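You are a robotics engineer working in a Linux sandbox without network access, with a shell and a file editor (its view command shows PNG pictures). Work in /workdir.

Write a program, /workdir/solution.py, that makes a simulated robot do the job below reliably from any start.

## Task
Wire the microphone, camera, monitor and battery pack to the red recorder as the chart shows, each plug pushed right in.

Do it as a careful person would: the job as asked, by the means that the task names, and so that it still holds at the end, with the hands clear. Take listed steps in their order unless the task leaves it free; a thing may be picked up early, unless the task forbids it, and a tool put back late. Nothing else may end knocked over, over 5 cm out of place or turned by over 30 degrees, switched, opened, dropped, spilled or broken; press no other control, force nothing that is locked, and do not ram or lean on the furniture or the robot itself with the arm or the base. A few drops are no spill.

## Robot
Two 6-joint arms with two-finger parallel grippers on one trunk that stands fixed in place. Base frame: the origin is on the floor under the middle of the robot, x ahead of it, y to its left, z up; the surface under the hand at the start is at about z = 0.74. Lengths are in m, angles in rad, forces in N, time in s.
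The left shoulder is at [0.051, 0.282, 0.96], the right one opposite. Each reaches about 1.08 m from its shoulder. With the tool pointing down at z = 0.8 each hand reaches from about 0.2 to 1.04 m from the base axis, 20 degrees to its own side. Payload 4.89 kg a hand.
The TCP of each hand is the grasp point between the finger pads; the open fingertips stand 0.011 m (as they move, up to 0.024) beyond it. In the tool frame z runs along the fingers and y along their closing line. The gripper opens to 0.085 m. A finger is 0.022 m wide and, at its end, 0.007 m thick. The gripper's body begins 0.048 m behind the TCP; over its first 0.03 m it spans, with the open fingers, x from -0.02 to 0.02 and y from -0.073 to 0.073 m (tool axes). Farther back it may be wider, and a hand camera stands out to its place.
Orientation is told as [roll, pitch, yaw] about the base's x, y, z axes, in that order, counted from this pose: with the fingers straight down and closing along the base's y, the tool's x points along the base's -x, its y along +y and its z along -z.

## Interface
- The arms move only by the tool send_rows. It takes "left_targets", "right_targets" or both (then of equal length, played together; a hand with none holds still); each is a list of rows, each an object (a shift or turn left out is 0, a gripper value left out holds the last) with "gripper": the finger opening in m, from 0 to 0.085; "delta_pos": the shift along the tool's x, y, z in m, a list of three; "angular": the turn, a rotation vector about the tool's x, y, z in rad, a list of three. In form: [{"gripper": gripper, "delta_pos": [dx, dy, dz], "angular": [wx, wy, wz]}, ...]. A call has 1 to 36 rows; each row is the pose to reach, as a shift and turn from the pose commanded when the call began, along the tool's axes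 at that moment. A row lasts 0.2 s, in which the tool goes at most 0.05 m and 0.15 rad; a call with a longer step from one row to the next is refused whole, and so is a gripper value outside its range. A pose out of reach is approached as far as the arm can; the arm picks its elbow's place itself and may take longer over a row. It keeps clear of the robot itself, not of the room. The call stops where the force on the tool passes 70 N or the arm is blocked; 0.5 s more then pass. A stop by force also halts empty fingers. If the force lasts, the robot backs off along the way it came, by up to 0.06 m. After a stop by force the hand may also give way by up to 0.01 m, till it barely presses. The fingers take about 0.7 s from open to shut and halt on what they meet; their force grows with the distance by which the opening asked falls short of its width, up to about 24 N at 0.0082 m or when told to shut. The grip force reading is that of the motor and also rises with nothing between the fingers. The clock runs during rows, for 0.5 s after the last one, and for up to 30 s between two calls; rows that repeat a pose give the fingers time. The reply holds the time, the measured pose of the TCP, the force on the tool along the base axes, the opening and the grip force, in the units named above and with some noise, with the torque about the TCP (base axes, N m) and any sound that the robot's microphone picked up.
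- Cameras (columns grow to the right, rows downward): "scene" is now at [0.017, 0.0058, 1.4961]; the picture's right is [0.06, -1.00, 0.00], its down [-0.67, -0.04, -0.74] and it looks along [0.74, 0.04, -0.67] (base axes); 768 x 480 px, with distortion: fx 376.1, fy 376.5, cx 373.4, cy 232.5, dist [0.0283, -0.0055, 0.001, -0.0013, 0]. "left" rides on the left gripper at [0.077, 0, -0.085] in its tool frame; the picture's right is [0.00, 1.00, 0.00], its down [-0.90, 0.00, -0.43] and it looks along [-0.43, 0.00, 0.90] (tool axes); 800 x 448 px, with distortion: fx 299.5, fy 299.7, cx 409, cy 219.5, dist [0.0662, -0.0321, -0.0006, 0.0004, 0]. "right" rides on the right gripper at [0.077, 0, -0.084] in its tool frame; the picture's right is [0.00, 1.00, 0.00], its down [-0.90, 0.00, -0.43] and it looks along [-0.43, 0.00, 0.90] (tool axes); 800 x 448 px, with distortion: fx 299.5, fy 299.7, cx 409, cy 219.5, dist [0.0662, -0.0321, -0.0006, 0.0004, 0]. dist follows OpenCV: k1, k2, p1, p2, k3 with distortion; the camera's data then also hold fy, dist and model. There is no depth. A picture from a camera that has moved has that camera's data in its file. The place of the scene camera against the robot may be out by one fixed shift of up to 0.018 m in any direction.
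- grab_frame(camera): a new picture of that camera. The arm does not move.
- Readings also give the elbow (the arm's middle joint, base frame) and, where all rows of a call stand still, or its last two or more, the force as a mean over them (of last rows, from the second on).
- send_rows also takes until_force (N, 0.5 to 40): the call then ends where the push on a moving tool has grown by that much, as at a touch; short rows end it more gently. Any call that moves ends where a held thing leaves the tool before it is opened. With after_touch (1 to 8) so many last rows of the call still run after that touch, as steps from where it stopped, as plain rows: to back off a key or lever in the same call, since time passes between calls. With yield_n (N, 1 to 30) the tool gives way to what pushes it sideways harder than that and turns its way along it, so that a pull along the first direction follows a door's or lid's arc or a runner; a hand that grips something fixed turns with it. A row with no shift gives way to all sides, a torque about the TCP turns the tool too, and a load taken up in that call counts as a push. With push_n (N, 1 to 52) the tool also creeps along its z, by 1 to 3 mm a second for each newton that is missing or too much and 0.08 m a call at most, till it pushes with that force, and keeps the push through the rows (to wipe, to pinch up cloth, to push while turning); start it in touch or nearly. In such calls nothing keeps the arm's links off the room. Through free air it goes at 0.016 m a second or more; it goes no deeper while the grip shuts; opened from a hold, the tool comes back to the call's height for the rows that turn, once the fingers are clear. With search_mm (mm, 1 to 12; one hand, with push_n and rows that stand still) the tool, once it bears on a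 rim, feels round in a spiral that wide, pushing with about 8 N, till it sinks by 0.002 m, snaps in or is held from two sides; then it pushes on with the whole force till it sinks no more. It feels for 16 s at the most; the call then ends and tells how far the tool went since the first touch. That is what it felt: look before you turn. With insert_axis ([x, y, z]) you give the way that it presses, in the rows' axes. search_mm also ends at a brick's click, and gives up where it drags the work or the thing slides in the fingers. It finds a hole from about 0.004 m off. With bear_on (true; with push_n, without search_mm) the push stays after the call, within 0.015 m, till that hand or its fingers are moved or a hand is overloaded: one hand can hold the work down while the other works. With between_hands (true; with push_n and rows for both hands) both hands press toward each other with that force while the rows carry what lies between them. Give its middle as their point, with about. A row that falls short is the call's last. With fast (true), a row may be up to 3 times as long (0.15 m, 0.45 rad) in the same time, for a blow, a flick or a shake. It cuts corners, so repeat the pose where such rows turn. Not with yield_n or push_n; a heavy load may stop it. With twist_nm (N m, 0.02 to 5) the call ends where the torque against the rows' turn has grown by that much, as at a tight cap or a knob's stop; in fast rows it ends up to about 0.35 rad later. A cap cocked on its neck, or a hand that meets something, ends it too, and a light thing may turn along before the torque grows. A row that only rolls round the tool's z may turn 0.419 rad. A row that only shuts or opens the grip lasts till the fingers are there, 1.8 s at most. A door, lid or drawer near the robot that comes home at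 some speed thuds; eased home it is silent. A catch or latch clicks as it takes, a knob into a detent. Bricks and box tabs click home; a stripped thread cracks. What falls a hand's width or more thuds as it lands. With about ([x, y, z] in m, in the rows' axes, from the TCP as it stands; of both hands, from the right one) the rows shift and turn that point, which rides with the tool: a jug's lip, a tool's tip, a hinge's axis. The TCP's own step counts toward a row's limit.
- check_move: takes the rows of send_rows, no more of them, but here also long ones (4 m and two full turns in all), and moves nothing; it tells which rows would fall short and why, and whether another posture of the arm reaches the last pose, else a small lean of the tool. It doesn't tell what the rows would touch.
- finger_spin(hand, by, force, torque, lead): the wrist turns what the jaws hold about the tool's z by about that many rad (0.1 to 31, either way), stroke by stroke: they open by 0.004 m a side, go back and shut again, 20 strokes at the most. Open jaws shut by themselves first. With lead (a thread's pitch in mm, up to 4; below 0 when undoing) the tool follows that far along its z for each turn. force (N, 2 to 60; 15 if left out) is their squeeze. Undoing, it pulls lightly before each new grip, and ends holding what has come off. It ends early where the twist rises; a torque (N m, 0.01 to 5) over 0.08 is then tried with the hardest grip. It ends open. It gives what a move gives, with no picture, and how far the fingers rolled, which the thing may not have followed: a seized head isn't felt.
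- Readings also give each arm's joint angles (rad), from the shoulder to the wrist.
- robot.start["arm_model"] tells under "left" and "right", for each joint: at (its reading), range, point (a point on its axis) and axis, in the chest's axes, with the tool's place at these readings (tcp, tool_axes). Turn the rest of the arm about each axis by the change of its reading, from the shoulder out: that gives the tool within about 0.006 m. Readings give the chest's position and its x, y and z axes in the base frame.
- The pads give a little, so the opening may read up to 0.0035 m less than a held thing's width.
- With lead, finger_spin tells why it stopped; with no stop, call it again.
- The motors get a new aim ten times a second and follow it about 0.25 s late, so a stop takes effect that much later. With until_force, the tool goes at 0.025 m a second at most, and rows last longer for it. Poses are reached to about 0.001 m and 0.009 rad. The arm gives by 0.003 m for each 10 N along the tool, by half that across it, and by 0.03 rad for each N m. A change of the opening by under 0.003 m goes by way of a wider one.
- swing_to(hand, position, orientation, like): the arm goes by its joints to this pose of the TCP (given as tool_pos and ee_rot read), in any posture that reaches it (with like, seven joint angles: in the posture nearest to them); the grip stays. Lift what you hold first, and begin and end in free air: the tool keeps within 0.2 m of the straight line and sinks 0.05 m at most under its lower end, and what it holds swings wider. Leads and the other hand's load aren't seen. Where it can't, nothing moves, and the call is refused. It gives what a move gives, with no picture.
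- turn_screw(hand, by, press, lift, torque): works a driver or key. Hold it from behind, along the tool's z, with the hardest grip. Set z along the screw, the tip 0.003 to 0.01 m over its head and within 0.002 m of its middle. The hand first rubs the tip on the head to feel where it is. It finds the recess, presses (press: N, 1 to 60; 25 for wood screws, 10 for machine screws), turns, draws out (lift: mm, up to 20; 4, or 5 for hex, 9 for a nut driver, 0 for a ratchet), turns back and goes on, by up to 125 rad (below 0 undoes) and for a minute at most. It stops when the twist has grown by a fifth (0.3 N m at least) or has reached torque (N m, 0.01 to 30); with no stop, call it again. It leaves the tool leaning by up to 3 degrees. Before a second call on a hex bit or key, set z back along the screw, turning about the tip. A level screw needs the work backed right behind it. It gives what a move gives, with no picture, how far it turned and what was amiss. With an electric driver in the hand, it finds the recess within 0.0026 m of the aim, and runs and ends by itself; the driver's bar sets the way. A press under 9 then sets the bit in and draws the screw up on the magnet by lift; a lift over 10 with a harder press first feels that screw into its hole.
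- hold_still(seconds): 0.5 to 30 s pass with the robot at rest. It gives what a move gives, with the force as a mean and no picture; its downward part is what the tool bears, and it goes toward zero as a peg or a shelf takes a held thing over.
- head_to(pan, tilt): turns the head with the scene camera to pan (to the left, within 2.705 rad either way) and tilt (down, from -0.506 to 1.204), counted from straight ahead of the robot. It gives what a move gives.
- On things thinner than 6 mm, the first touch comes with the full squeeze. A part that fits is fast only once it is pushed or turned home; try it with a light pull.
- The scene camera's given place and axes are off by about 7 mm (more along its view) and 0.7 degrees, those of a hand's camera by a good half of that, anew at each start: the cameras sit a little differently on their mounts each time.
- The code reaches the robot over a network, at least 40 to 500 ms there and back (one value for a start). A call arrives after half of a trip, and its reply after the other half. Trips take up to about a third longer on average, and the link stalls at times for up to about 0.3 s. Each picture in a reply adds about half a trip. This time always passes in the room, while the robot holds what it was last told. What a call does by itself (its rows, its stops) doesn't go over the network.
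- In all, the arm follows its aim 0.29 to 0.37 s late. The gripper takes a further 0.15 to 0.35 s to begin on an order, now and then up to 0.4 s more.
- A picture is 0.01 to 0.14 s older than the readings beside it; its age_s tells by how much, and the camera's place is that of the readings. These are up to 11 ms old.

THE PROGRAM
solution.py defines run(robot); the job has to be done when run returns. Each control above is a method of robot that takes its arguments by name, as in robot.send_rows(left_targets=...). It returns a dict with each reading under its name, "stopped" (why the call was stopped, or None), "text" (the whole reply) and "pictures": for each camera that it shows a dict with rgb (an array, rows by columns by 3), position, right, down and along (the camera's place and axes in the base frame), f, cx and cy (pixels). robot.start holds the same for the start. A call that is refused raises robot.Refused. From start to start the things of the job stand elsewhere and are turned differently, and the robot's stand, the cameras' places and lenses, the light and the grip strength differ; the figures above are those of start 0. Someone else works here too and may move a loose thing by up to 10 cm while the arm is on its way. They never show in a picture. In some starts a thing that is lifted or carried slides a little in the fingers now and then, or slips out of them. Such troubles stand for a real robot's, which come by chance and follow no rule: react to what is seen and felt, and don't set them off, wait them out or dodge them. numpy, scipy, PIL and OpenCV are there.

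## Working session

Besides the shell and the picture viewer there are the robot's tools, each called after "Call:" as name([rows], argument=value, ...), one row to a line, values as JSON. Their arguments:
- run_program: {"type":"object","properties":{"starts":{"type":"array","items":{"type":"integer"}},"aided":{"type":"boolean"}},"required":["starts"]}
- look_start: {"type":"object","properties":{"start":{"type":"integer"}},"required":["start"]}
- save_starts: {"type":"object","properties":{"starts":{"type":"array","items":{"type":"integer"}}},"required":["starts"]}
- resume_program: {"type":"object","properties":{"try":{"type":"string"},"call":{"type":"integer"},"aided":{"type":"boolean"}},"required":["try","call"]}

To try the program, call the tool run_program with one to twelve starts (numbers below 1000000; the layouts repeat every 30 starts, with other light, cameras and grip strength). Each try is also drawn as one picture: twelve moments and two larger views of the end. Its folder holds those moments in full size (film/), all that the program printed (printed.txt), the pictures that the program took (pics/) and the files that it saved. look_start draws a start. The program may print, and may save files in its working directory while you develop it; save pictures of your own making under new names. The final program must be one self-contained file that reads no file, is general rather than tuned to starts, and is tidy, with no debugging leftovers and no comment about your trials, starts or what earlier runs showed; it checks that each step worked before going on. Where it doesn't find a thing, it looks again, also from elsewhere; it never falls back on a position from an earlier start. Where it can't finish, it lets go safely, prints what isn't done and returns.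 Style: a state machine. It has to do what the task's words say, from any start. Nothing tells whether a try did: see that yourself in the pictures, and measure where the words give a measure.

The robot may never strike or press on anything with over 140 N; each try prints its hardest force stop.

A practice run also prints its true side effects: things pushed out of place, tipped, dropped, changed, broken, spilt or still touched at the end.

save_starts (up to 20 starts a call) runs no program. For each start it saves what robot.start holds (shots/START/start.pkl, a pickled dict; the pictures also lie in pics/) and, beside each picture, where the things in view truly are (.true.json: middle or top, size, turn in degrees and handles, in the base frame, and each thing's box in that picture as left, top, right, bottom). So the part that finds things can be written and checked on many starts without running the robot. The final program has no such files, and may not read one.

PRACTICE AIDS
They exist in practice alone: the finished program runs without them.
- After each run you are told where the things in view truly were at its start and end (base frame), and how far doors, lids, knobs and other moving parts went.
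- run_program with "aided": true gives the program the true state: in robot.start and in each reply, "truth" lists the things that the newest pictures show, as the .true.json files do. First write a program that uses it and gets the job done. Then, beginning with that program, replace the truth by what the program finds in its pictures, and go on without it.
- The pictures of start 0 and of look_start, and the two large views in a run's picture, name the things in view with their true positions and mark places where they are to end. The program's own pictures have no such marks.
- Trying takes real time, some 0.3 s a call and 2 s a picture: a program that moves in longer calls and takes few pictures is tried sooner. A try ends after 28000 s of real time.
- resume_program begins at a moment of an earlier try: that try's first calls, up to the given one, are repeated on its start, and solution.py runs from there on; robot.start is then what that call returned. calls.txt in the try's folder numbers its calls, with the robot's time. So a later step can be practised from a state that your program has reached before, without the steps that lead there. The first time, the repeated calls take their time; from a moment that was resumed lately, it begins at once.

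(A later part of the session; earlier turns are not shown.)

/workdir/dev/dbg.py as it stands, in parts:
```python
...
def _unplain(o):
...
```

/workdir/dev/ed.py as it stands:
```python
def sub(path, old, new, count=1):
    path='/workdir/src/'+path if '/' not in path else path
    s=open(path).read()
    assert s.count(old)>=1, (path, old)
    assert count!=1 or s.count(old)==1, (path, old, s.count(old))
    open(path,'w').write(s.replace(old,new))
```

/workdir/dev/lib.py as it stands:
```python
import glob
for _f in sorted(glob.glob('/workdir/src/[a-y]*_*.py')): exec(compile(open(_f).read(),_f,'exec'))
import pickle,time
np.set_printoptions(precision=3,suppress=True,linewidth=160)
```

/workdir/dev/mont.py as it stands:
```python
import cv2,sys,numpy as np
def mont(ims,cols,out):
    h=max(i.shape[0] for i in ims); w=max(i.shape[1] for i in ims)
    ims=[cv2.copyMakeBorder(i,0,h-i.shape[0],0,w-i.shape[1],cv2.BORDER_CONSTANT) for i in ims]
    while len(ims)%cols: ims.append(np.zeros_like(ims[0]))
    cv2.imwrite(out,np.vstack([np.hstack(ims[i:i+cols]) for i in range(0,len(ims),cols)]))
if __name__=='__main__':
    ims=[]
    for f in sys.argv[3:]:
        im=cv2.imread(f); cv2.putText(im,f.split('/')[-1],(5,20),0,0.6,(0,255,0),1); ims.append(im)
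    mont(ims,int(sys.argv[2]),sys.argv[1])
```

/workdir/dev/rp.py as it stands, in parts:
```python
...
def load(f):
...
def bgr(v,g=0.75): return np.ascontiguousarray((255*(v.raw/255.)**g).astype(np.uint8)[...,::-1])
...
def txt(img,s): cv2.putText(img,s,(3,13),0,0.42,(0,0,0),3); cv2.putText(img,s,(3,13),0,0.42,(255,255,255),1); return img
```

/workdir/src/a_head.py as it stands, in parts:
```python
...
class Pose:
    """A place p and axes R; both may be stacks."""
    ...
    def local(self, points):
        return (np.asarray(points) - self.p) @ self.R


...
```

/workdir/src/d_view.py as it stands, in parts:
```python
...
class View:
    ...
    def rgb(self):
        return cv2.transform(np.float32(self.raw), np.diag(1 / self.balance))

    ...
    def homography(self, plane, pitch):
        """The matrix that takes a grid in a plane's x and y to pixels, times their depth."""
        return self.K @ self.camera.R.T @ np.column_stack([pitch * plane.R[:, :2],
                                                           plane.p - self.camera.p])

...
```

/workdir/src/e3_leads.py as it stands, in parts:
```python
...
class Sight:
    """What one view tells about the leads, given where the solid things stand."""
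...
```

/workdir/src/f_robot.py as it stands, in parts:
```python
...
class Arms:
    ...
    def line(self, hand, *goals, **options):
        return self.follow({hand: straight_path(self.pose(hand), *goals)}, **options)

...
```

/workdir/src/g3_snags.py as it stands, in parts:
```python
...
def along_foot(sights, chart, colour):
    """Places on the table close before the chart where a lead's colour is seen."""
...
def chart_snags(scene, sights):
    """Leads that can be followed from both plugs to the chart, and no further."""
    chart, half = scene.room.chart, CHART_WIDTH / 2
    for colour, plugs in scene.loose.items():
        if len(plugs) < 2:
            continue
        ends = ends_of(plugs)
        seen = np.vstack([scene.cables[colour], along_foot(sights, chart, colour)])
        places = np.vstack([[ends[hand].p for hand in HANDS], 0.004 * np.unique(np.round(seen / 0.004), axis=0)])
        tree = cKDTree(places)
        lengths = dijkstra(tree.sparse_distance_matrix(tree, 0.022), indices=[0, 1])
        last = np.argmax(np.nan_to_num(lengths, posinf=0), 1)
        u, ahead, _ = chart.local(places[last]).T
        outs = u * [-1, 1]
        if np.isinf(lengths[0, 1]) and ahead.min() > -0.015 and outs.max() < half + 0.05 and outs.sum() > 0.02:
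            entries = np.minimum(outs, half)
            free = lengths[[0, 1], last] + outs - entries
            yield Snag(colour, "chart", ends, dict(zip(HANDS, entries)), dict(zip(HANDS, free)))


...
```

```bash
cd /workdir; cat dev/sn.py dev/sn2.py dev/sn3.py dev/hl.py dev/dbg.py dev/mk.sh
```

```text
# offline: snag detection on the surveys
exec(open('dev/lib.py').read()); exec(open('dev/data.py').read())
_src=open('/workdir/dev/dbg.py').read(); _ALL=[s for p in WIRING.values() for s in p]; exec(_src[_src.index('def _plain'):_src.index('class _Robot')])
for s in map(int,sys.argv[1:]):
    t0=time.process_time(); V,X=survey(s); sc=Scene(room_of(s)); S=[Sight(v,sc.room) for v in V]; sc.update(S,0)
    sn=[*device_snags(sc),*chart_snags(sc,S)]
    pickle.dump(_plain([sc,sn]),open(f'data/snag{s}.pkl','wb'))
    print(s,sc.all_seen(),[(x.colour,x.thing,x.entries and (x.hand,bool(x.both_ends),np.round([*x.entries.values(),*x.free.values()],3).tolist())) for x in sn],f'{time.process_time()-t0:.0f}s',flush=True)
# snag detection on saved surveys of runs
exec(open('dev/lib.py').read()); exec(open('dev/rp.py').read())
for arg in sys.argv[1:]:
    r,s=arg.split(':')
    for f in sorted(glob.glob(f'runs/{int(r):03d}_start{s}/*_survey.pkl'))[1:4]:
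        try: b,a,V=load(f)
        except Exception as e: print(f,e); continue
        sc=a['scene']
        if not sc: continue
        S=[Sight(v,sc.room) for v in V]
        print(s,f[-14:-11],sc.all_seen(),[(x.colour,x.hand,bool(x.both_ends),np.round([*x.entries.values(),*x.free.values()],3).tolist()) for x in chart_snags(sc,S)],flush=True)
exec(open('dev/lib.py').read()); exec(open('dev/data.py').read()); exec(open('dev/rp.py').read())
ims=[]
for s in map(int,sys.argv[1:]):
    V,X=survey(s); sc,_=_unplain(pickle.load(open(f'data/snag{s}.pkl','rb'))); S=[Sight(v,sc.room) for v in V]; chart=sc.room.chart
    ends=ends_of(sc.loose['red']); foot=along_foot(S,chart,'red'); pickle.dump(foot,open(f'data/foot{s}.pkl','wb'))
    seen=np.vstack([sc.cables['red'],foot])
    places=np.vstack([[ends[h].p for h in HANDS],0.004*np.unique(np.round(seen/0.004),axis=0)]); tree=cKDTree(places)
    L=dijkstra(tree.sparse_distance_matrix(tree,0.022),indices=[0,1]); last=np.argmax(np.nan_to_num(L,posinf=0),1)
    print(s,L[0,1],chart.local(places[last]).round(3).tolist(),L[[0,1],last].round(3))
    im=np.zeros((130,700,3),np.uint8); px=lambda p:(int(350+1000*chart.local(p)[0]),int(65-1000*chart.local(p)[1]))
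    cv2.line(im,(140,65),(560,65),(90,90,90))
    for p in sc.cables['red']: im[np.clip(px(p)[1],0,129),np.clip(px(p)[0],0,699)]=(0,0,255)
    for p in foot: im[px(p)[1],px(p)[0]]=(0,255,255)
    for p in places[last]: cv2.circle(im,px(p),4,(0,255,0))
    ims.append(txt(im,str(s)))
mont(ims,2,'view/a.png')
exec(open('dev/lib.py').read()); exec(open('dev/rp.py').read())
import sys
class A:
    def __init__(s): s.p={h:station(h,PARK) for h in HANDS}
    def pose(s,h): return s.p[h]
    def opening(s,h): return 0.013
def show(J,move,way,arm):
    ob=J.scene.obstacles(arm,move.colour); H=Haul(move.hand,J.scene.room.chart,way,ob); c,P=H.plan(move); P=stack(P)
    ce,r,room=arm_balls(move.hand,P,body_balls(THICK)); gap=ob.clearance(ce,r); ax=(P.R@move.grasp.held.R)[...,2]
    dev=np.degrees(np.arccos(np.clip(np.sum(ax*H.headings,1),-1,1)))
    Q=stack([move.grasp.tool,P]); st=np.degrees(angle_between(Q.R[1:],Q.R[:-1]))
    print(f'   {move.hand} grasp {move.grasp.cost:.0f} pitch {np.degrees(np.arccos(move.grasp.held.R[2,2])):.0f} roll {np.degrees(move.grasp.roll):.0f} haul {c:.0f} gap {gap.min()*1000:.0f}@{gap.argmin()} room {room.min()*1000:.0f}@{room.argmin()} dev {dev.max():.0f}@{dev.argmax()} slope {np.degrees(np.arcsin(ax[:,2])).round()[::3]} step {st.max():.0f}@{st.argmax()} n {len(st)}')
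for s in map(int,sys.argv[1:]):
    sc,sns=_unplain(pickle.load(open(f'data/snag{s}.pkl','rb')))
    for sn in sns:
        if sn.thing!='chart': continue
        t=time.process_time()
        J=object.__new__(Job); J.arms=A(); J.scene=sc; J.snag=sn; J.history=[]; h=sn.hand; o=OTHER[h]
        try:
            hold=J.chart_hold(parked_arm(h)); arm=arm_at(o,hold,hand_balls(0))
            m=J.plan_haul(h,OUT_OF_CHART,arm); sp=spot_before_chart(m,sc.room.chart,J.obstacles(h,'red'))
            print(s,h,'hold',sc.room.chart.local(hold.p+FINGERTIP*hold.R[:,2]).round(3),hold.R[:,2].round(2),'plug',sc.room.chart.local(m.plug.p)[:2].round(3),'spot',sc.room.chart.local(sp.p)[:2].round(3),f'{time.process_time()-t:.0f}s')
            J.arms.p[h]=m.grasp.tool
            hold=J.chart_hold(J.arm(h)); show(J,m,OUT_OF_CHART,arm_at(o,hold,hand_balls(0)))
            if sn.both_ends:
                f=J.plan_haul(o,ROUND_CHART,J.arm(h)); show(J,f,ROUND_CHART,J.arm(h))
        except Trouble as e: print(s,'TROUBLE',e)

# ======== development only
import pickle,time,os
np.set_printoptions(precision=3,suppress=True,linewidth=200)
_T0=time.time(); _N=[0]; _J=[None]; _CAP=2400; _STOP='snags'; _ALL=[s for p in WIRING.values() for s in p]; RELIEF=0.01
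class _Abort(BaseException): pass
def _mm(v): return np.round(1000*np.asarray(v),1)
def _save(name,obj):
    _N[0]+=1; pickle.dump(obj,open(f'{_N[0]:03d}_{name}.pkl','wb'))
def _plain(o):
    if isinstance(o,Pose): return ('P',np.array(o.p),np.array(o.R))
    if isinstance(o,Socket): return ('S',_ALL.index(o))
    if isinstance(o,dict): return {_plain(k):_plain(v) for k,v in o.items()}
    if isinstance(o,(list,set)): return [_plain(v) for v in o]
    if isinstance(o,(Room,Scene,Mount,Move,Grasp,Snag)): return ('O',type(o).__name__,_plain(o.__dict__))
    return o
def _unplain(o):
    if isinstance(o,tuple) and o and isinstance(o[0],str):
        if o[0]=='P': return Pose(o[1],o[2])
        if o[0]=='S': return _ALL[o[1]]
        if o[0]=='O':
            x=object.__new__(globals()[o[1]]); x.__dict__.update(_unplain(o[2]))
            if o[1]=='Scene' and isinstance(x.plugged,list): x.plugged={s:0.0 for s in x.plugged}; x.doubted=[]
            return x
    if isinstance(o,dict): return {_unplain(k):_unplain(v) for k,v in o.items()}
    if isinstance(o,list): return [_unplain(v) for v in o]
    return o
class _Robot:
    def __init__(s,r): s.r=r; s.start=r.start; s.Refused=r.Refused; s.calls=0; s.pics=[]; s.heard=[]
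    def send_rows(s,**k):
        if time.time()-_T0>_CAP: print('TIME CAP'); raise _Abort
        s.calls+=1; o=s.r.send_rows(**k)
        h='left' if 'left_targets' in k else 'right'; st=(o['stopped'] or '').replace('; the commanded pose is now the measured one','')[:95]
        if o.get('heard'): s.heard.append(o['heard'])
        _F.write(f"{s.calls} t{o.get('clock',0):.0f} {h[0]} n{len(k[h+'_targets'])} {' '.join(f'{a[:5]}={b}' for a,b in k.items() if 'targ' not in a and 'axis' not in a)} p{_mm(o[h+'_tool_pos'])} F{np.array(o[h+'_ft_force']).round(1)} T{np.linalg.norm(o[h+'_ft_torque']):.2f} w{o[h+'_gripper_width']:.4f} {(o.get('heard') or '').upper()} {st} {[v for a,v in o.items() if 'went' in a] or ''}\n"); _F.flush()
        return o
    def grab_frame(s,camera):
        s.calls+=1; o=s.r.grab_frame(camera=camera); p=dict(o['pictures'][camera]); p['rgb']=cv2.imencode('.jpg',np.asarray(p['rgb'],np.uint8),[1,98,cv2.IMWRITE_JPEG_SAMPLING_FACTOR,cv2.IMWRITE_JPEG_SAMPLING_FACTOR_444])[1]
        if o.get('heard'): _log('HEARD AT PICTURE',o['heard'])
        s.pics.append((camera,p,{k:v for k,v in _J[0].arms.reading.items() if k not in('pictures','text','truth','arm_model')},o.get('truth'))); return o
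def _log(*a): _F.write(' '.join(str(x) for x in a)+'\n'); _F.flush()
def _truth(r,name):
    T={tuple(t['centre']) for p in r.pics for t in (p[3] or []) if t['name']==name}; return np.array(list(T)).reshape(-1,3)
def _wrap(name):
    f=getattr(Job,name)
    def g(self):
        if name=='choose' and time.time()-_T0>_CAP: print('TIME CAP'); raise _Abort
        if name=='take' and _STOP=='snags': raise _Abort
        r=self.arms.robot; r.pics=[]; t=time.time(); c=time.process_time(); before=_plain(dict(mounts=self.mounts,scene=self.scene,move=self.move,snag=self.snag,history=self.history,calls=r.calls,reading={k:v for k,v in self.arms.reading.items() if k not in('pictures','text','truth','arm_model')}))
        _log(f'== {name} (call {r.calls})')
        try: return f(self)
        except Trouble as e: _log('TROUBLE',e); print(f'[{_N[0]+1}]',end=' '); raise
        finally:
            _save(name,dict(before=before,after=_plain(dict(mounts=self.mounts,scene=self.scene,move=self.move,snag=self.snag)),pics=r.pics)) if r.pics or name in('choose','let_go','recover') else None
            m=self.move; sc=self.scene
            if name in('choose','take_caught') and m: _log('   plan',m.hand,m.colour,m.socket or ('shift',_mm(m.spot.p-m.plug.p) if m.spot else '',m.spot.R[:,2].round(1) if m.spot else ''),f'cost {m.grasp.cost:.1f}/{m.cost:.1f} pitch {np.degrees(np.arccos(m.grasp.held.R[2,2])):.0f} roll {np.degrees(m.grasp.roll):.0f} plug',_mm(m.plug.p),m.plug.R[:,2].round(2),'w',m.grasp.width)
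            if name in('look','survey') and sc and sc.loose:
                for col in LEADS:
                    T=_truth(r,col+' plug')
                    _log('  ',col,len(sc.cables[col]),'in',2-len(sc.open_sockets(col)),[(_mm(p.p).round().tolist(),round(float(np.degrees(np.arcsin(p.R[2,2])))),round(float(np.degrees(np.arcsin(p.R[2,1])))),_mm(min(T-p.p,key=np.linalg.norm)).round().tolist() if len(T) else '') for p in sc.loose[col]])
                if self.snags: _log('   snags',[(s.colour,s.thing,s.entries and _mm([*s.entries.values(),*s.free.values()])) for s in self.snags])
                if sc.doubted: _log('   DOUBTED',len(sc.doubted))
            if name=='aim' and m and m.socket:
                P=self.arms.pose(m.hand)@m.grasp.held; T=_truth(r,m.colour+' plug'); k=LEADS[m.colour]
                _log('   inhand err',_mm(min(P.local(T),key=np.linalg.norm)-[0,0,(k.tip-RELIEF)/2]) if len(T) else '','mouth moved',_mm(sc.room.mouth(m.socket).p-_unplain(before['scene']).room.mouth(m.socket).p))
            _log(f'   {name} took {time.time()-t:.0f}s cpu {time.process_time()-c:.0f}s file {_N[0]}')
    g.__name__=name; setattr(Job,name,g)
for _n in ('survey','look','choose','take','aim','insert','press_again','lay_down','let_go','recover','finish','take_caught','lead_round','hold_chart','draw_out','clasp_device','lift_off'):
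    if hasattr(Job,_n): _wrap(_n)
_fd=find_device
def find_device(views,name,*a):
    o=_fd(views,name,*a)
    if len(views)==1 or o[1]<0.3: _log('   device',name,len(views),round(o[1],2))
    return o
def run(robot):
    global _F
    _F=open('log.txt','w'); r=_Robot(robot); j=_J[0]=Job(r)
    try: j.run()
    except _Abort: pass
    finally: print('plugged',len(j.scene.plugged) if j.scene else None,'setbacks',j.setbacks,'calls',r.calls,[h for h in r.heard if h!='snap'],f'real {time.time()-_T0:.0f}s cpu {time.process_time():.0f}s')
#!/bin/bash
cd /workdir; cat src/[a-y]*_*.py dev/dbg.py $@ > solution.py; python3 -c "import solution"
```

```bash
cd /workdir; cat src/c_route.py; cat dev/lib.py dev/data.py dev/rp.py dev/ed.py; cat dev/fake.py
```

```text
# ------------------------------------------------------- obstacles and routes

ROW_SHIFT, ROW_TURN = 0.045, 0.14


def box(pose, low, high):
    low, high = np.array(low, float), np.array(high, float)
    return Pose(pose.points([(low + high) / 2])[0], pose.R), (high - low) / 2


def box_distance(solid, points):
    pose, half = solid
    beyond = np.abs(pose.local(points)) - half
    x, y, z = np.moveaxis(beyond, -1, 0)
    return np.sqrt(np.maximum(beyond, 0) ** 2 @ np.ones(3)) + np.minimum(np.maximum(np.maximum(x, y), z), 0)


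def device_boxes(name, pose):
    return [box(pose, (u0, v0, 0), (u1, v1, top)) for u0, u1, v0, v1, top in SOLIDS[name]]


def chart_panel(chart):
    """Axes on the chart's face, at its foot: x to the right, y up the slope, z outward."""
    return chart @ Pose(np.zeros(3), turn(AHEAD, np.pi / 2 - CHART_LEAN))


def chart_boxes(chart):
    half = CHART_WIDTH / 2
    return [box(chart_panel(chart), (-half, 0, -0.06), (half, CHART_SLOPE, 0)),
            box(chart, (-half, 0.11, 0), (half, CHART_DEPTH, 0.19))]


class Obstacles:
    """The table, hard boxes and balls, and places on cables, which give way."""

    def __init__(self, boxes, balls=(), cables=()):
        self.boxes, self.balls = boxes, np.reshape(balls, (-1, 4))
        self.ball_tree = cKDTree(self.balls[:, :3])
        self.cable_tree = cKDTree(np.reshape(cables, (-1, 3)))

    def clearance(self, centres, radii, table=True):
        """Least distance of each set of balls to anything hard."""
        gap, nearest = self.ball_tree.query(centres, distance_upper_bound=0.22)
        gap -= np.append(self.balls[:, 3], 0)[nearest]
        for solid in self.boxes:
            gap = np.minimum(gap, box_distance(solid, centres))
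        if table:
            gap = np.minimum(gap, centres[..., 2] - TABLE)
        return (gap - radii).min(-1)

    def cable_clearance(self, centres, radii):
        gap, _ = self.cable_tree.query(centres, eps=0.05, distance_upper_bound=0.09)
        return (gap - radii).min(-1)


def nearness(gap, scale):
    """A cost that is 1 at a touch and grows e-fold for each scale nearer."""
    return np.exp(np.minimum(-gap / scale, 10))


def pressing(gap, scale):
    """A cost that fades before a touch and grows by 1 for each scale beyond it."""
    return np.logaddexp(0, -gap / scale)


def to_coordinates(hand, pose):
    """Place, lean from the vertical and wrist roll: straight lines in these suit the arm."""
    one = stack([pose])
    z = pose.R[:, 2]
    lean = z[:2] * np.arccos(np.clip(-z[2], -1, 1)) / max(np.hypot(*z[:2]), 1e-9)
    return np.r_[pose.p, lean, Posture(hand, one.p, one.R[..., 2]).roll_of(one.R)]


def leaning_direction(leans):
    """Directions that lean from straight down by some angles ahead and to the left."""
    size = np.linalg.norm(leans, axis=1)
    return np.column_stack([leans * np.sinc(size / np.pi)[:, None], -np.cos(size)])


def from_coordinates(hand, c):
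    return Pose(c[:, :3], Posture(hand, c[:, :3], leaning_direction(c[:, 3:5])).axes_at(c[:, 5]))


def along_corners(corners, steps):
    t = np.linspace(0, 1, steps, endpoint=False)[:, None]
    legs = corners[..., :-1, None, :] + t * np.diff(corners, axis=-2)[..., None, :]
    return np.concatenate([legs.reshape(*corners.shape[:-2], -1, 6), corners[..., -1:, :]], -2)


def rows_between(poses):
    """The share of a row that each step of a path takes."""
    return np.maximum(np.linalg.norm(np.diff(poses.p, axis=-2), axis=-1) / ROW_SHIFT,
                      angle_between(poses.R[..., 1:, :, :], poses.R[..., :-1, :, :]) / ROW_TURN)


def find_route(hand, start, goal, tool, obstacles, rng, tether=None):
    """A dense path of tool poses that is short and keeps well clear, or None.

    A tether (place, length) keeps the fingertips within a cable's length of a place.
    """
    a, b = to_coordinates(hand, start), to_coordinates(hand, goal)
    centres, radii, room = arm_balls(hand, stack([start, goal]), tool)
    least_gap = min(0.004, obstacles.clearance(centres, radii).min() - 0.001)
    least_room = min(0, room[0] - 0.001)

    def judge(vias, steps):
        ends = np.broadcast_to(a, (len(vias), 1, 6)), np.broadcast_to(b, (len(vias), 1, 6))
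        c = along_corners(np.concatenate([ends[0], vias, ends[1]], 1), steps)
        poses = from_coordinates(hand, c.reshape(-1, 6))
        centres, radii, room = arm_balls(hand, poses, tool)
        gap = obstacles.clearance(centres, radii)
        barred = (gap < least_gap) | (room < least_room)
        pain = 40 * nearness(gap, 0.008) + 30 * nearness(room, 0.002) + 200 * barred
        pain += 30 * pressing(obstacles.cable_clearance(centres, radii), 0.01)
        if tether:
            tips = poses.p + FINGERTIP * poses.R[..., 2]
            pain += 3000 * np.maximum(distance(tips, tether[0]) - tether[1], 0)
        shape = c.shape[:2]
        poses = Pose(poses.p.reshape(*shape, 3), poses.R.reshape(*shape, 3, 3))
        pain = pain.reshape(shape)
        cost = np.sum(rows_between(poses) * (1 + np.maximum(pain[:, 1:], pain[:, :-1])), 1)
        return cost, barred.reshape(shape).any(1), poses

    def ways_out(end, pose, other):
        back, rise, share = rng.uniform(0, (0.14, 0.2, 0.4), (70, 3)).T[..., None] * (
            rng.random((3, 70, 1)) < 0.7)
        return end + np.r_[UP, 0, 0, 0] * rise - np.r_[pose.R[:, 2], 0, 0, 0] * back + share * (other - end)

    spread = np.array([0.04, 0.04, 0.04, 0.2, 0.2, 0.2]) + 0.1 * np.abs(b - a)
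    for _ in range(3):
        vias = np.stack([ways_out(a, start, b), ways_out(b, goal, a)], 1)
        for size in (1, 0.8, 0.5, 0.3):
            best = vias[np.argsort(judge(vias, 11)[0])[:6]]
            steps = size * spread * rng.standard_normal((36, 2, 6)) * (rng.random((36, 2, 6)) < 0.5)
            vias = np.concatenate([best, np.tile(best, (6, 1, 1)) + steps])
        cost, barred, paths = judge(vias[np.argsort(judge(vias, 11)[0])[:4]], 60)
        if not barred.all():
            return paths[np.argmin(np.where(barred, np.inf, cost))]
    return None


def straight_path(*corners):
    """A dense path through poses, straight from each to the next."""
    t = np.linspace(0, 1, 41)
    legs = []
    for a, b in zip(corners, corners[1:]):
        rotation = Rotation.from_matrix(a.R.T @ b.R).as_rotvec()
        legs.append(Pose(a.p + t[:, None] * (b.p - a.p), a.R @ turn(rotation, t)))
    return stack(legs)


import glob
for _f in sorted(glob.glob('/workdir/src/[a-y]*_*.py')): exec(compile(open(_f).read(),_f,'exec'))
import pickle,time
np.set_printoptions(precision=3,suppress=True,linewidth=160)
# after lib.py: survey views of a layout
import glob,sys; sys.path.insert(0,'/workdir/dev')
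from mont import mont
TRUTH=pickle.load(open('/workdir/data/truth.pkl','rb')); exec(open('/workdir/dev/xbase.py').read())
class _R: pass
def mkview(f,hand):
    r,l=pickle.load(open(f,'rb')); ro=_R(); ro.start=l; A=Arms(ro); balls=[]
    for h in HANDS:
        c,rad,_=arm_balls(h,stack([A.pose(h)]),hand_balls(A.opening(h)) if h!=hand else np.zeros((0,4))); balls.append(np.column_stack([c[0],rad]))
    return View(hand,r['pictures'][hand],A.pose(hand),A.opening(hand),np.concatenate(balls))
def rawviews(s):
    d=glob.glob(f'/workdir/runs/01[123]_start{s+30}')[0]
    return [mkview(f'{d}/{h[0].upper()}{i}.pkl',h) for h in HANDS for i in range(6)]
def survey(s):
    V=rawviews(s); M,X=pickle.load(open(f'/workdir/data/m{s}.pkl','rb'))
    return [v.calibrate(Mount(*M[v.hand])) for v in V],X
def bgr(v,g=0.75): return np.ascontiguousarray((255*(v.raw/255.)**g).astype(np.uint8)[...,::-1])
def room_of(s):
    c,D=pickle.load(open(f'/workdir/data/room{s}.pkl','rb')); return Room(Pose(*c),{n:Pose(*P) for n,P in D.items()})
# after lib.py: replay of saved states
import glob,sys,re; sys.path.insert(0,'/workdir/dev')
from mont import mont
_ALL=[s for p in WIRING.values() for s in p]; RELIEF=0.01; _src=open('/workdir/dev/dbg.py').read(); exec(_src[_src.index('def _plain'):_src.index('class _Robot')])
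class _R: pass
def load(f):
    d=pickle.load(open(f,'rb')); b,a=_unplain(d['before']),_unplain(d['after']); V=[]
    for cam,p,rd,tr in d['pics']:
        p=dict(p); p['rgb']=cv2.imdecode(p['rgb'],1); ro=_R(); ro.start=rd; A=Arms(ro); balls=[]
        for h in HANDS:
            c,rad,_=arm_balls(h,stack([A.pose(h)]),hand_balls(A.opening(h)) if h!=cam else np.zeros((0,4))); balls.append(np.column_stack([c[0],rad]))
        v=View(cam,p,A.pose(cam),A.opening(cam),np.concatenate(balls)); v.truth=tr or []; v.reading=rd
        V.append(v.calibrate(a['mounts'][cam]) if a['mounts'] else v)
    return b,a,V
def bgr(v,g=0.75): return np.ascontiguousarray((255*(v.raw/255.)**g).astype(np.uint8)[...,::-1])
def wire(img,v,plug,kind,col=(0,255,0),k=1,o=(0,0)):
    c=np.array(list(itertools.product((-1,1),repeat=3)))*[THICK/2,kind.width/2,BODY/2]
    q=(v.project(plug.points(c))[0]+0.5-o)*k-0.5
    for i,j in itertools.combinations(range(8),2):
        if bin(i^j).count('1')==1: cv2.line(img,tuple(np.int32(q[i]*16)),tuple(np.int32(q[j]*16)),col,1,cv2.LINE_AA,4)
    t=(v.project(plug.points([(0,0,BODY/2),(0,0,BODY/2+kind.tip)]))[0]+0.5-o)*k-0.5
    cv2.line(img,tuple(np.int32(t[0]*16)),tuple(np.int32(t[1]*16)),col,1,cv2.LINE_AA,4)
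def txt(img,s): cv2.putText(img,s,(3,13),0,0.42,(0,0,0),3); cv2.putText(img,s,(3,13),0,0.42,(255,255,255),1); return img
def sub(path, old, new, count=1):
    path='/workdir/src/'+path if '/' not in path else path
    s=open(path).read()
    assert s.count(old)>=1, (path, old)
    assert count!=1 or s.count(old)==1, (path, old, s.count(old))
    open(path,'w').write(s.replace(old,new))
# smoke test: kinematic fake robot, vision stubbed by the surveyed scene
import sys,os,copy,traceback
exec(open('dev/lib.py').read()); exec(open('dev/dbg.py').read())
class Fake:
    class Refused(Exception): pass
    def __init__(s,n,fail):
        s.start=pickle.load(open(f'/workdir/shots/{n}/start.pkl','rb')); s.cur={k:v for k,v in s.start.items() if k!='pictures'}; s.t=0; s.fail=fail; s.rng=np.random.default_rng(n)
        s.scene,s.snags=_unplain(pickle.load(open(f'/workdir/data/snag{n}.pkl','rb'))); s.loose={c:list(v) for c,v in s.scene.loose.items()}; s.held={}; s.moved=set()
    def send_rows(s,**kw):
        c=dict(s.cur,stopped=None,heard=None); J=_J[0]
        for h in HANDS:
            rows=kw.get(h+'_targets')
            if not rows: continue
            n=len(rows); assert n<=36
            R=Rotation.from_euler('xyz',c[h+'_ee_rot']).as_matrix()@FINGERS_DOWN; p=np.array(c[h+'_tool_pos']); lp=np.zeros(3); lr=Rotation.identity(); g=None
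            for r in rows:
                dp=np.array(r.get('delta_pos',[0,0,0])); dr=Rotation.from_rotvec(r.get('angular',[0,0,0]))
                assert np.linalg.norm(dp-lp)<=0.05 and (lr.inv()*dr).magnitude()<=0.15,(dp,lp,(lr.inv()*dr).magnitude())
                s.t+=max(0.2,np.linalg.norm(dp-lp)/0.025 if 'until_force' in kw else 0); lp,lr=dp,dr
                if 'gripper' in r: g=r['gripper']; assert 0<=g<=0.085
            T=Pose(p+R@lp,R@lr.as_matrix())
            if 'until_force' in kw and J.snag and J.move and h!=J.move.hand and h not in s.held and c[h+'_gripper_width']<0.001 and kw['until_force']==6: c['stopped']='touch'
            if g is not None:
                if g==0 and h not in s.held and c[h+'_gripper_width']>0.001:
                    near=[(distance(q.p,T.p+FINGERTIP*T.R[:,2]),col,i) for col in LEADS for i,q in enumerate(s.loose[col])]
                    if near and min(near)[0]<0.12 and h in J.held:
                        _,col,i=min(x for x in near if x[1]==J.held[h].colour); s.held[h]=(col,T.inverse()@s.loose[col].pop(i),J.held[h].grasp.width); s.moved.add(col)
                if g>0 and h in s.held and g>s.held[h][2]:
                    col,P,_=s.held.pop(h); P=T@P
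                    if not s.__dict__.pop('snapped',0): s.loose[col].append(Pose(np.r_[P.p[:2],TABLE+THICK/2],frame(level(P.R[:,2]),UP)))
                c[h+'_gripper_width']=max(g,s.held[h][2]-0.0005 if h in s.held else 0)
            if 'search_mm' in kw:
                s.t+=8
                if s.rng.random()>s.fail: c['heard']='snap'; s.snapped=1
            c[h+'_tool_pos']=list(T.p); c[h+'_ee_rot']=list(Rotation.from_matrix(T.R@FINGERS_DOWN.T).as_euler('xyz'))
        both=J.snag and J.snag.thing!='chart' and 'left_targets' in kw and 'right_targets' in kw and len(kw['left_targets'])==1
        if both: s.moved.add(J.snag.colour)
        for h in HANDS: c[h+'_ft_force']=[0,15*bool(both),0]
        s.t+=0.9; c['clock']=s.t; s.cur=c; return c
def _survey(self):
    self.tour(SURVEY); F=self.arms.robot.r
    if not self.scene: self.scene=F.scene
    self.read_leads([]); return self.choose
def _read(self,views):
    F=self.arms.robot.r; sc=self.scene
    for c in LEADS:
        sc.loose[c]=list(F.loose[c])
    self.snags=[x for x in F.snags if x.colour not in F.moved]
    for x in self.snags:
        x.ends=ends_of(sc.loose[x.colour])
Job.survey=_survey; _survey.__name__='survey'; _wrap('survey'); Job.read_leads=_read; Job.view=lambda s,h: None
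Sight=lambda *a: None; confirm_plug=lambda s,c,p: p; locate=lambda v,n,p,r: p; find_device=lambda v,n,p,r:(p,1.0); _truth=lambda *a: []
fail=float(os.environ.get('FAIL',0))
for n in map(int,sys.argv[1:]):
    os.makedirs(f'/tmp/f{n}',exist_ok=True); os.chdir(f'/tmp/f{n}'); os.system('rm -f *.pkl'); _T0=time.time(); _N[0]=0; t=time.process_time(); r=Fake(n,fail); print('---',n,flush=True)
    try: run(r)
    except Exception: traceback.print_exc()
    print('sim',round(r.t),'cpu',round(time.process_time()-t),flush=True)
```

```bash
cd /workdir; python3 - <<'E'
exec(open('/workdir/dev/ed.py').read())
sub('g3_snags.py','''        seen = np.vstack([scene.cables[colour], along_foot(sights, chart, colour)])
''','''        seen = np.vstack([scene.cables[colour], along_foot(sights, chart, colour)])
        _, ahead, height = chart.local(seen).T
        seen = seen[(ahead < -0.08) | (height < 0.012)]   # the views agree on much that is not there
''')
E
(python3 dev/sn.py 2 6 9 11 12 13 14 16 17 > /tmp/a.txt &) ; python3 dev/sn.py 19 21 23 24 25 26 27 29 8; sleep 5; cat /tmp/a.txt
```

```text
19 True [('red', 'chart', ('left', True, [0.21, 0.21, 0.048, 0.05]))] 11s
21 True [('red', 'chart', ('left', True, [0.21, 0.21, 0.046, 0.051]))] 12s
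23 True [('red', 'chart', ('left', True, [0.21, 0.174, 0.046, 0.082]))] 11s
24 True [('red', 'chart', ('left', False, [0.21, 0.148, 0.046, 0.11]))] 10s
25 True [('red', 'chart', ('right', False, [-0.149, 0.21, 0.347, 0.102]))] 10s
26 True [('red', 'chart', ('left', True, [0.21, 0.19, 0.053, 0.063]))] 8s
27 True [('red', 'chart', ('right', False, [-0.017, 0.21, 0.28, 0.043]))] 9s
29 True [('blue', 'recorder', None), ('red', 'chart', ('right', False, [-0.059, 0.21, 0.271, 0.091]))] 11s
8 True [('blue', 'battery', None)] 11s
2 True [('red', 'chart', ('right', False, [0.155, 0.21, 0.101, 0.045]))] 11s
6 True [('blue', 'recorder', None), ('red', 'chart', ('left', True, [0.21, 0.21, 0.051, 0.043]))] 11s
9 True [('red', 'chart', ('left', True, [0.21, 0.21, 0.047, 0.05]))] 10s
11 True [('red', 'chart', ('left', True, [0.21, 0.21, 0.048, 0.048]))] 11s
12 True [('red', 'chart', ('left', False, [0.21, -0.155, 0.152, 0.306]))] 10s
13 True [('red', 'chart', ('right', False, [-0.065, 0.209, 0.324, 0.047]))] 8s
14 True [('red', 'chart', ('right', False, [-0.094, 0.21, 0.351, 0.049]))] 9s
16 True [('red', 'chart', ('right', False, [-0.005, 0.21, 0.256, 0.053]))] 9s
17 True [('red', 'chart', ('left', True, [0.21, 0.21, 0.056, 0.041]))] 12s
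```

```bash
cd /workdir; python3 - <<'E'
exec(open('dev/lib.py').read()); exec(open('dev/rp.py').read())
for s in (2,12,13,25,29,23,24,26):
    sc,sn=_unplain(pickle.load(open(f'data/snag{s}.pkl','rb'))); ch=sc.room.chart
    print(s,[(ch.local(p.p).round(3).tolist(),(p.R[:,2]@ch.R).round(2).tolist()) for p in sc.loose['red']])
E
sed -i "s/    seen=np.vstack(\[sc.cables\['red'\],foot\])/    seen=np.vstack([sc.cables['red'],foot]); q=chart.local(seen); seen=seen[(q[:,1]<-0.08)|(q[:,2]<0.012)]/; s/for p in sc.cables\['red'\]: im/for p in seen: im/" dev/sn3.py; python3 dev/sn3.py 12 25 29 23 24 26
```

```text
2 [([-0.255, -0.003, 0.007], [-1.0, 0.05, 0.01]), ([0.255, 0.044, 0.012], [0.92, -0.12, 0.36])]
12 [([0.147, -0.039, 0.007], [0.99, -0.12, -0.0]), ([-0.359, 0.046, 0.007], [-0.98, 0.19, 0.0])]
13 [([-0.258, -0.006, 0.007], [-1.0, -0.0, 0.02]), ([0.255, 0.011, 0.006], [1.0, 0.06, 0.0])]
25 [([-0.193, -0.037, 0.007], [-1.0, -0.0, 0.0]), ([0.311, 0.02, 0.007], [1.0, -0.05, 0.0])]
29 [([-0.208, -0.031, 0.007], [-0.99, -0.11, 0.0]), ([0.3, 0.046, 0.007], [0.98, 0.19, 0.01])]
23 [([0.255, -0.005, 0.009], [0.99, -0.05, 0.16]), ([-0.255, 0.019, 0.007], [-1.0, 0.02, -0.01])]
24 [([0.256, -0.008, 0.007], [0.99, 0.1, 0.01]), ([-0.255, 0.024, 0.007], [-0.99, 0.16, 0.02])]
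26 [([-0.262, 0.004, 0.007], [-1.0, 0.0, 0.04]), ([0.251, 0.014, 0.006], [0.97, 0.24, 0.0])]
12 inf [[-0.215, 0.018, 0.012], [-0.155, 0.002, 0.004]] [0.147 0.306]
25 inf [[0.149, 0.003, 0.004], [0.217, 0.031, 0.008]] [0.347 0.095]
29 inf [[0.059, 0.002, 0.004], [0.215, 0.034, 0.004]] [0.271 0.086]
23 inf [[-0.218, 0.027, 0.004], [0.174, 0.001, 0.004]] [0.038 0.082]
24 inf [[-0.216, 0.016, 0.004], [0.148, 0.003, 0.004]] [0.04 0.11]
26 inf [[-0.21, 0.003, 0.004], [0.19, 0.004, 0.004]] [0.053 0.063]
```

View /workdir/view/a.png

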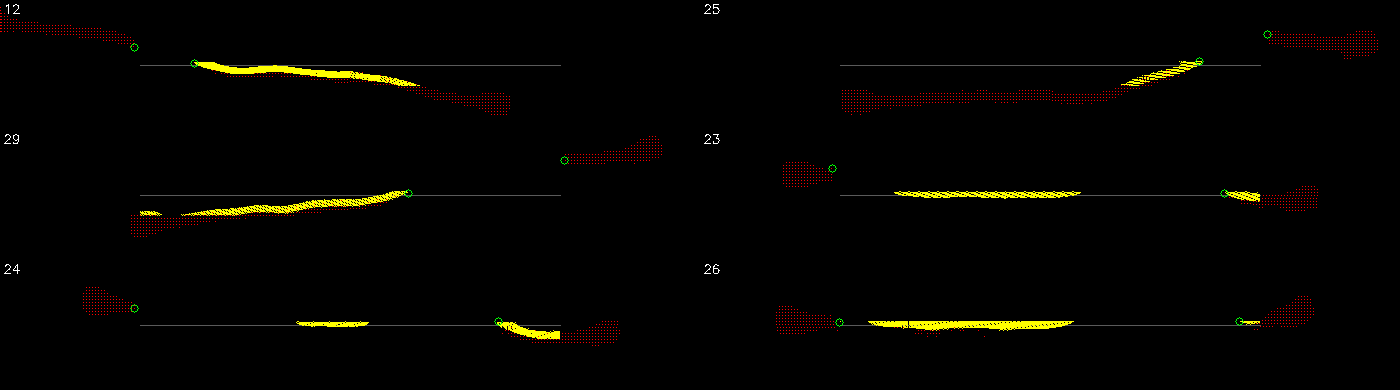

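```bash
cd /workdir; (python3 dev/sn2.py 26:92 26:96 26:101 26:102 26:103 > /tmp/a.txt 2>&1 &) ; python3 dev/sn2.py 26:106 26:107 26:115 26:116 26:119; sleep 15; cat /tmp/a.txt
```

```text
106 005 True []
107 006 True [('red', 'left', True, [0.21, 0.21, 0.039, 0.037])]
107 011 False []
115 005 True []
115 009 True []
115 013 True []
116 006 True []
119 003 True [('red', 'right', False, [-0.059, 0.21, 0.271, 0.091])]
119 007 True [('red', 'right', False, [-0.051, 0.183, 0.287, 0.064])]
92 005 False []
96 004 True [('red', 'left', True, [0.21, 0.21, 0.049, 0.043])]
96 009 True [('red', 'left', True, [0.21, 0.201, 0.031, 0.027])]
96 014 True []
101 006 True [('red', 'left', True, [0.21, 0.21, 0.071, 0.034])]
101 013 True [('red', 'right', False, [0.024, 0.128, 0.24, 0.066])]
102 005 True []
103 005 True [('red', 'right', False, [-0.187, 0.21, 0.408, 0.082])]
```

```bash
cd /workdir; (python3 dev/sn.py 0 1 3 4 5 7 > /tmp/a.txt &) ; python3 dev/sn.py 10 15 18 20 22 28; sleep 5; cat /tmp/a.txt
```

```text
10 True [] 11s
15 True [] 12s
18 True [] 10s
20 True [] 11s
22 True [] 11s
28 True [] 10s
0 True [] 12s
1 True [] 11s
3 True [] 10s
4 True [] 8s
5 True [] 11s
7 True [] 9s
```

```bash
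cd /workdir; cat > dev/sn4.py <<'E'
exec(open('dev/lib.py').read()); exec(open('dev/rp.py').read())
ims=[]
for arg in sys.argv[1:]:
    r,s,k=arg.split(':'); f=glob.glob(f'runs/{int(r):03d}_start{s}/{int(k):03d}_*.pkl')[0]
    b,a,V=load(f); sc=a['scene']; S=[Sight(v,sc.room) for v in V]; chart=sc.room.chart
    foot=along_foot(S,chart,'red')
    im=np.zeros((130,700,3),np.uint8); px=lambda p:(int(350+1000*chart.local(p)[0]),int(65-1000*chart.local(p)[1]))
    cv2.line(im,(140,65),(560,65),(90,90,90))
    seen=sc.cables['red']; q=chart.local(seen); seen=seen[(q[:,1]<-0.08)|(q[:,2]<0.012)]
    for p in seen: im[np.clip(px(p)[1],0,129),np.clip(px(p)[0],0,699)]=(0,0,255)
    for p in foot: im[px(p)[1],px(p)[0]]=(0,255,255)
    ims.append(txt(im,arg))
    strip=chart@Pose(np.array([-0.35,-0.065,0.002]),np.eye(3))
    for v in (V[1],V[7]) if len(V)>7 else V[:2]:
        laid=cv2.warpPerspective(bgr(v,0.6) if not hasattr(v,'rgb') else np.uint8(np.clip(255*(v.rgb/v.rgb.max())**0.6,0,255))[...,::-1].copy(),v.homography(strip,0.001),(700,130),flags=cv2.WARP_INVERSE_MAP)
        ims.append(laid[::-1].copy())
mont(ims,2,'view/a.png')
E
cat src/d_view.py | sed -n 1,90p; python3 dev/sn4.py 26:103:5 26:119:7
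```

```text
# --------------------------------------------------------------------- pictures

# Outline of one finger in tool axes: its distance from the middle, as a share of
# half the opening plus a constant, and its place along the tool.
FINGER_OUTLINE = np.array([(1, -0.0005, 0.026), (1, 0.0090, 0.026), (1, 0.0160, 0.012),
                           (1, 0.0200, -0.016), (0.7, 0.045, -0.030), (0, 0.085, -0.068),
                           (0, 0.0, -0.068), (0, 0.0, -0.048), (1, -0.0005, -0.030)])


def blur(image, sigma):
    return cv2.GaussianBlur(image, (0, 0), sigma)


def ramp(value, low, high):
    return np.clip((value - low) / (high - low), 0, 1)


def tint(rgb, colour):
    """A measure that is higher on a thing of this colour than round it, by about 1."""
    r, g, b = cv2.split(rgb)
    if colour == "red":
        return (r - g - np.abs(g - b)) / (r + 25) / 0.27
    if colour == "blue":
        return (b - np.maximum(r, g)) / (b + 25) / 0.22
    if colour == "yellow":
        return (g - b - np.abs(r - g)) / (g + 60) / 0.22
    return np.log(np.minimum(np.minimum(r, g), b) + 10) / 0.1


def lay(image, homography, shape, interpolation):
    """An image's values on a grid, and each cell's depth before the camera."""
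    a, b, c = np.float32(homography[2])
    i, j = (np.arange(n, dtype=np.float32) for n in shape)
    return (cv2.warpPerspective(image, homography, shape, flags=interpolation | cv2.WARP_INVERSE_MAP),
            a * i + (b * j + c)[:, None])


class View:
    """A hand camera's picture, undistorted, with the robot's own parts masked."""

    def __init__(self, hand, picture, tool, opening, arms):
        self.hand, self.tool, self.opening, self.arms = hand, tool, opening, arms
        self.K = np.array([[picture["f"], 0, picture["cx"] - 0.5],
                           [0, picture["fy"], picture["cy"] - 0.5], [0, 0, 1]])
        self.size = picture["rgb"].shape[1::-1]
        maps = cv2.initUndistortRectifyMap(self.K, np.array(picture["dist"], float), None, self.K,
                                           self.size, cv2.CV_32FC1)
        self.raw = cv2.remap(np.asarray(picture["rgb"], np.uint8), *maps, cv2.INTER_CUBIC)
        self.inside = ((np.minimum(*maps) > 2) & (maps[0] < self.size[0] - 3)
                       & (maps[1] < self.size[1] - 3))
        axes = np.column_stack([picture["right"], picture["down"], picture["along"]])
        self.nominal = self.camera = Pose(np.array(picture["position"], float), axes)
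        self.balance = np.ones(3)
        self.mask_robot()

    @property
    def rgb(self):
        return cv2.transform(np.float32(self.raw), np.diag(1 / self.balance))

    def calibrate(self, mount):
        self.camera, self.balance = mount.corrected(self), mount.balance
        self.mask_robot()
        return self

    def project(self, points):
        q = self.camera.local(points) @ self.K.T
        return q[..., :2] / np.maximum(q[..., 2:], 1e-3), q[..., 2]

    def rays(self, step):
        """Unit directions through the middles of blocks of step by step pixels."""
        u, v = np.meshgrid(*(np.arange(0, n, step) + (step - 1) / 2 for n in self.size))
        return unit(np.dstack([u, v, np.ones_like(u)]) @ (self.camera.R @ np.linalg.inv(self.K)).T)

    def mask_robot(self):
        offsets, radii = self.arms[:, :3] - self.camera.p, self.arms[:, 3] + 0.006
        reach = np.sqrt(np.maximum(np.sum(offsets ** 2, 1) - radii ** 2, 1e-4))
        hit = (self.rays(8) @ offsets.T > reach).any(-1).astype(np.uint8)
        hit = cv2.resize(hit, self.size, interpolation=cv2.INTER_NEAREST)
        share, constant, z = FINGER_OUTLINE.T
        for side, x in itertools.product((-1, 1), (-0.011, 0, 0.011)):
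            outline = np.column_stack([x + 0 * z, side * (share * self.opening / 2 + constant), z])
            cv2.fillPoly(hit, [np.int32(self.project(self.tool.points(outline))[0].round())], 1)
        self.clear = self.inside & (hit == 0)

    def table_colour(self):
        rays = self.rays(4)
        spots = self.camera.p + rays * (TABLE - self.camera.p[2]) / np.minimum(rays[..., 2:], -1e-3)
        near = np.linalg.norm(spots - [0.85, -0.03, TABLE], axis=-1) < 0.3
        colours = self.raw[::4, ::4][near & self.clear[::4, ::4]].astype(float)
        colours = colours[(colours.min(1) > 0.6 * colours.max(1)) & (colours.max(1) < 250)]
```

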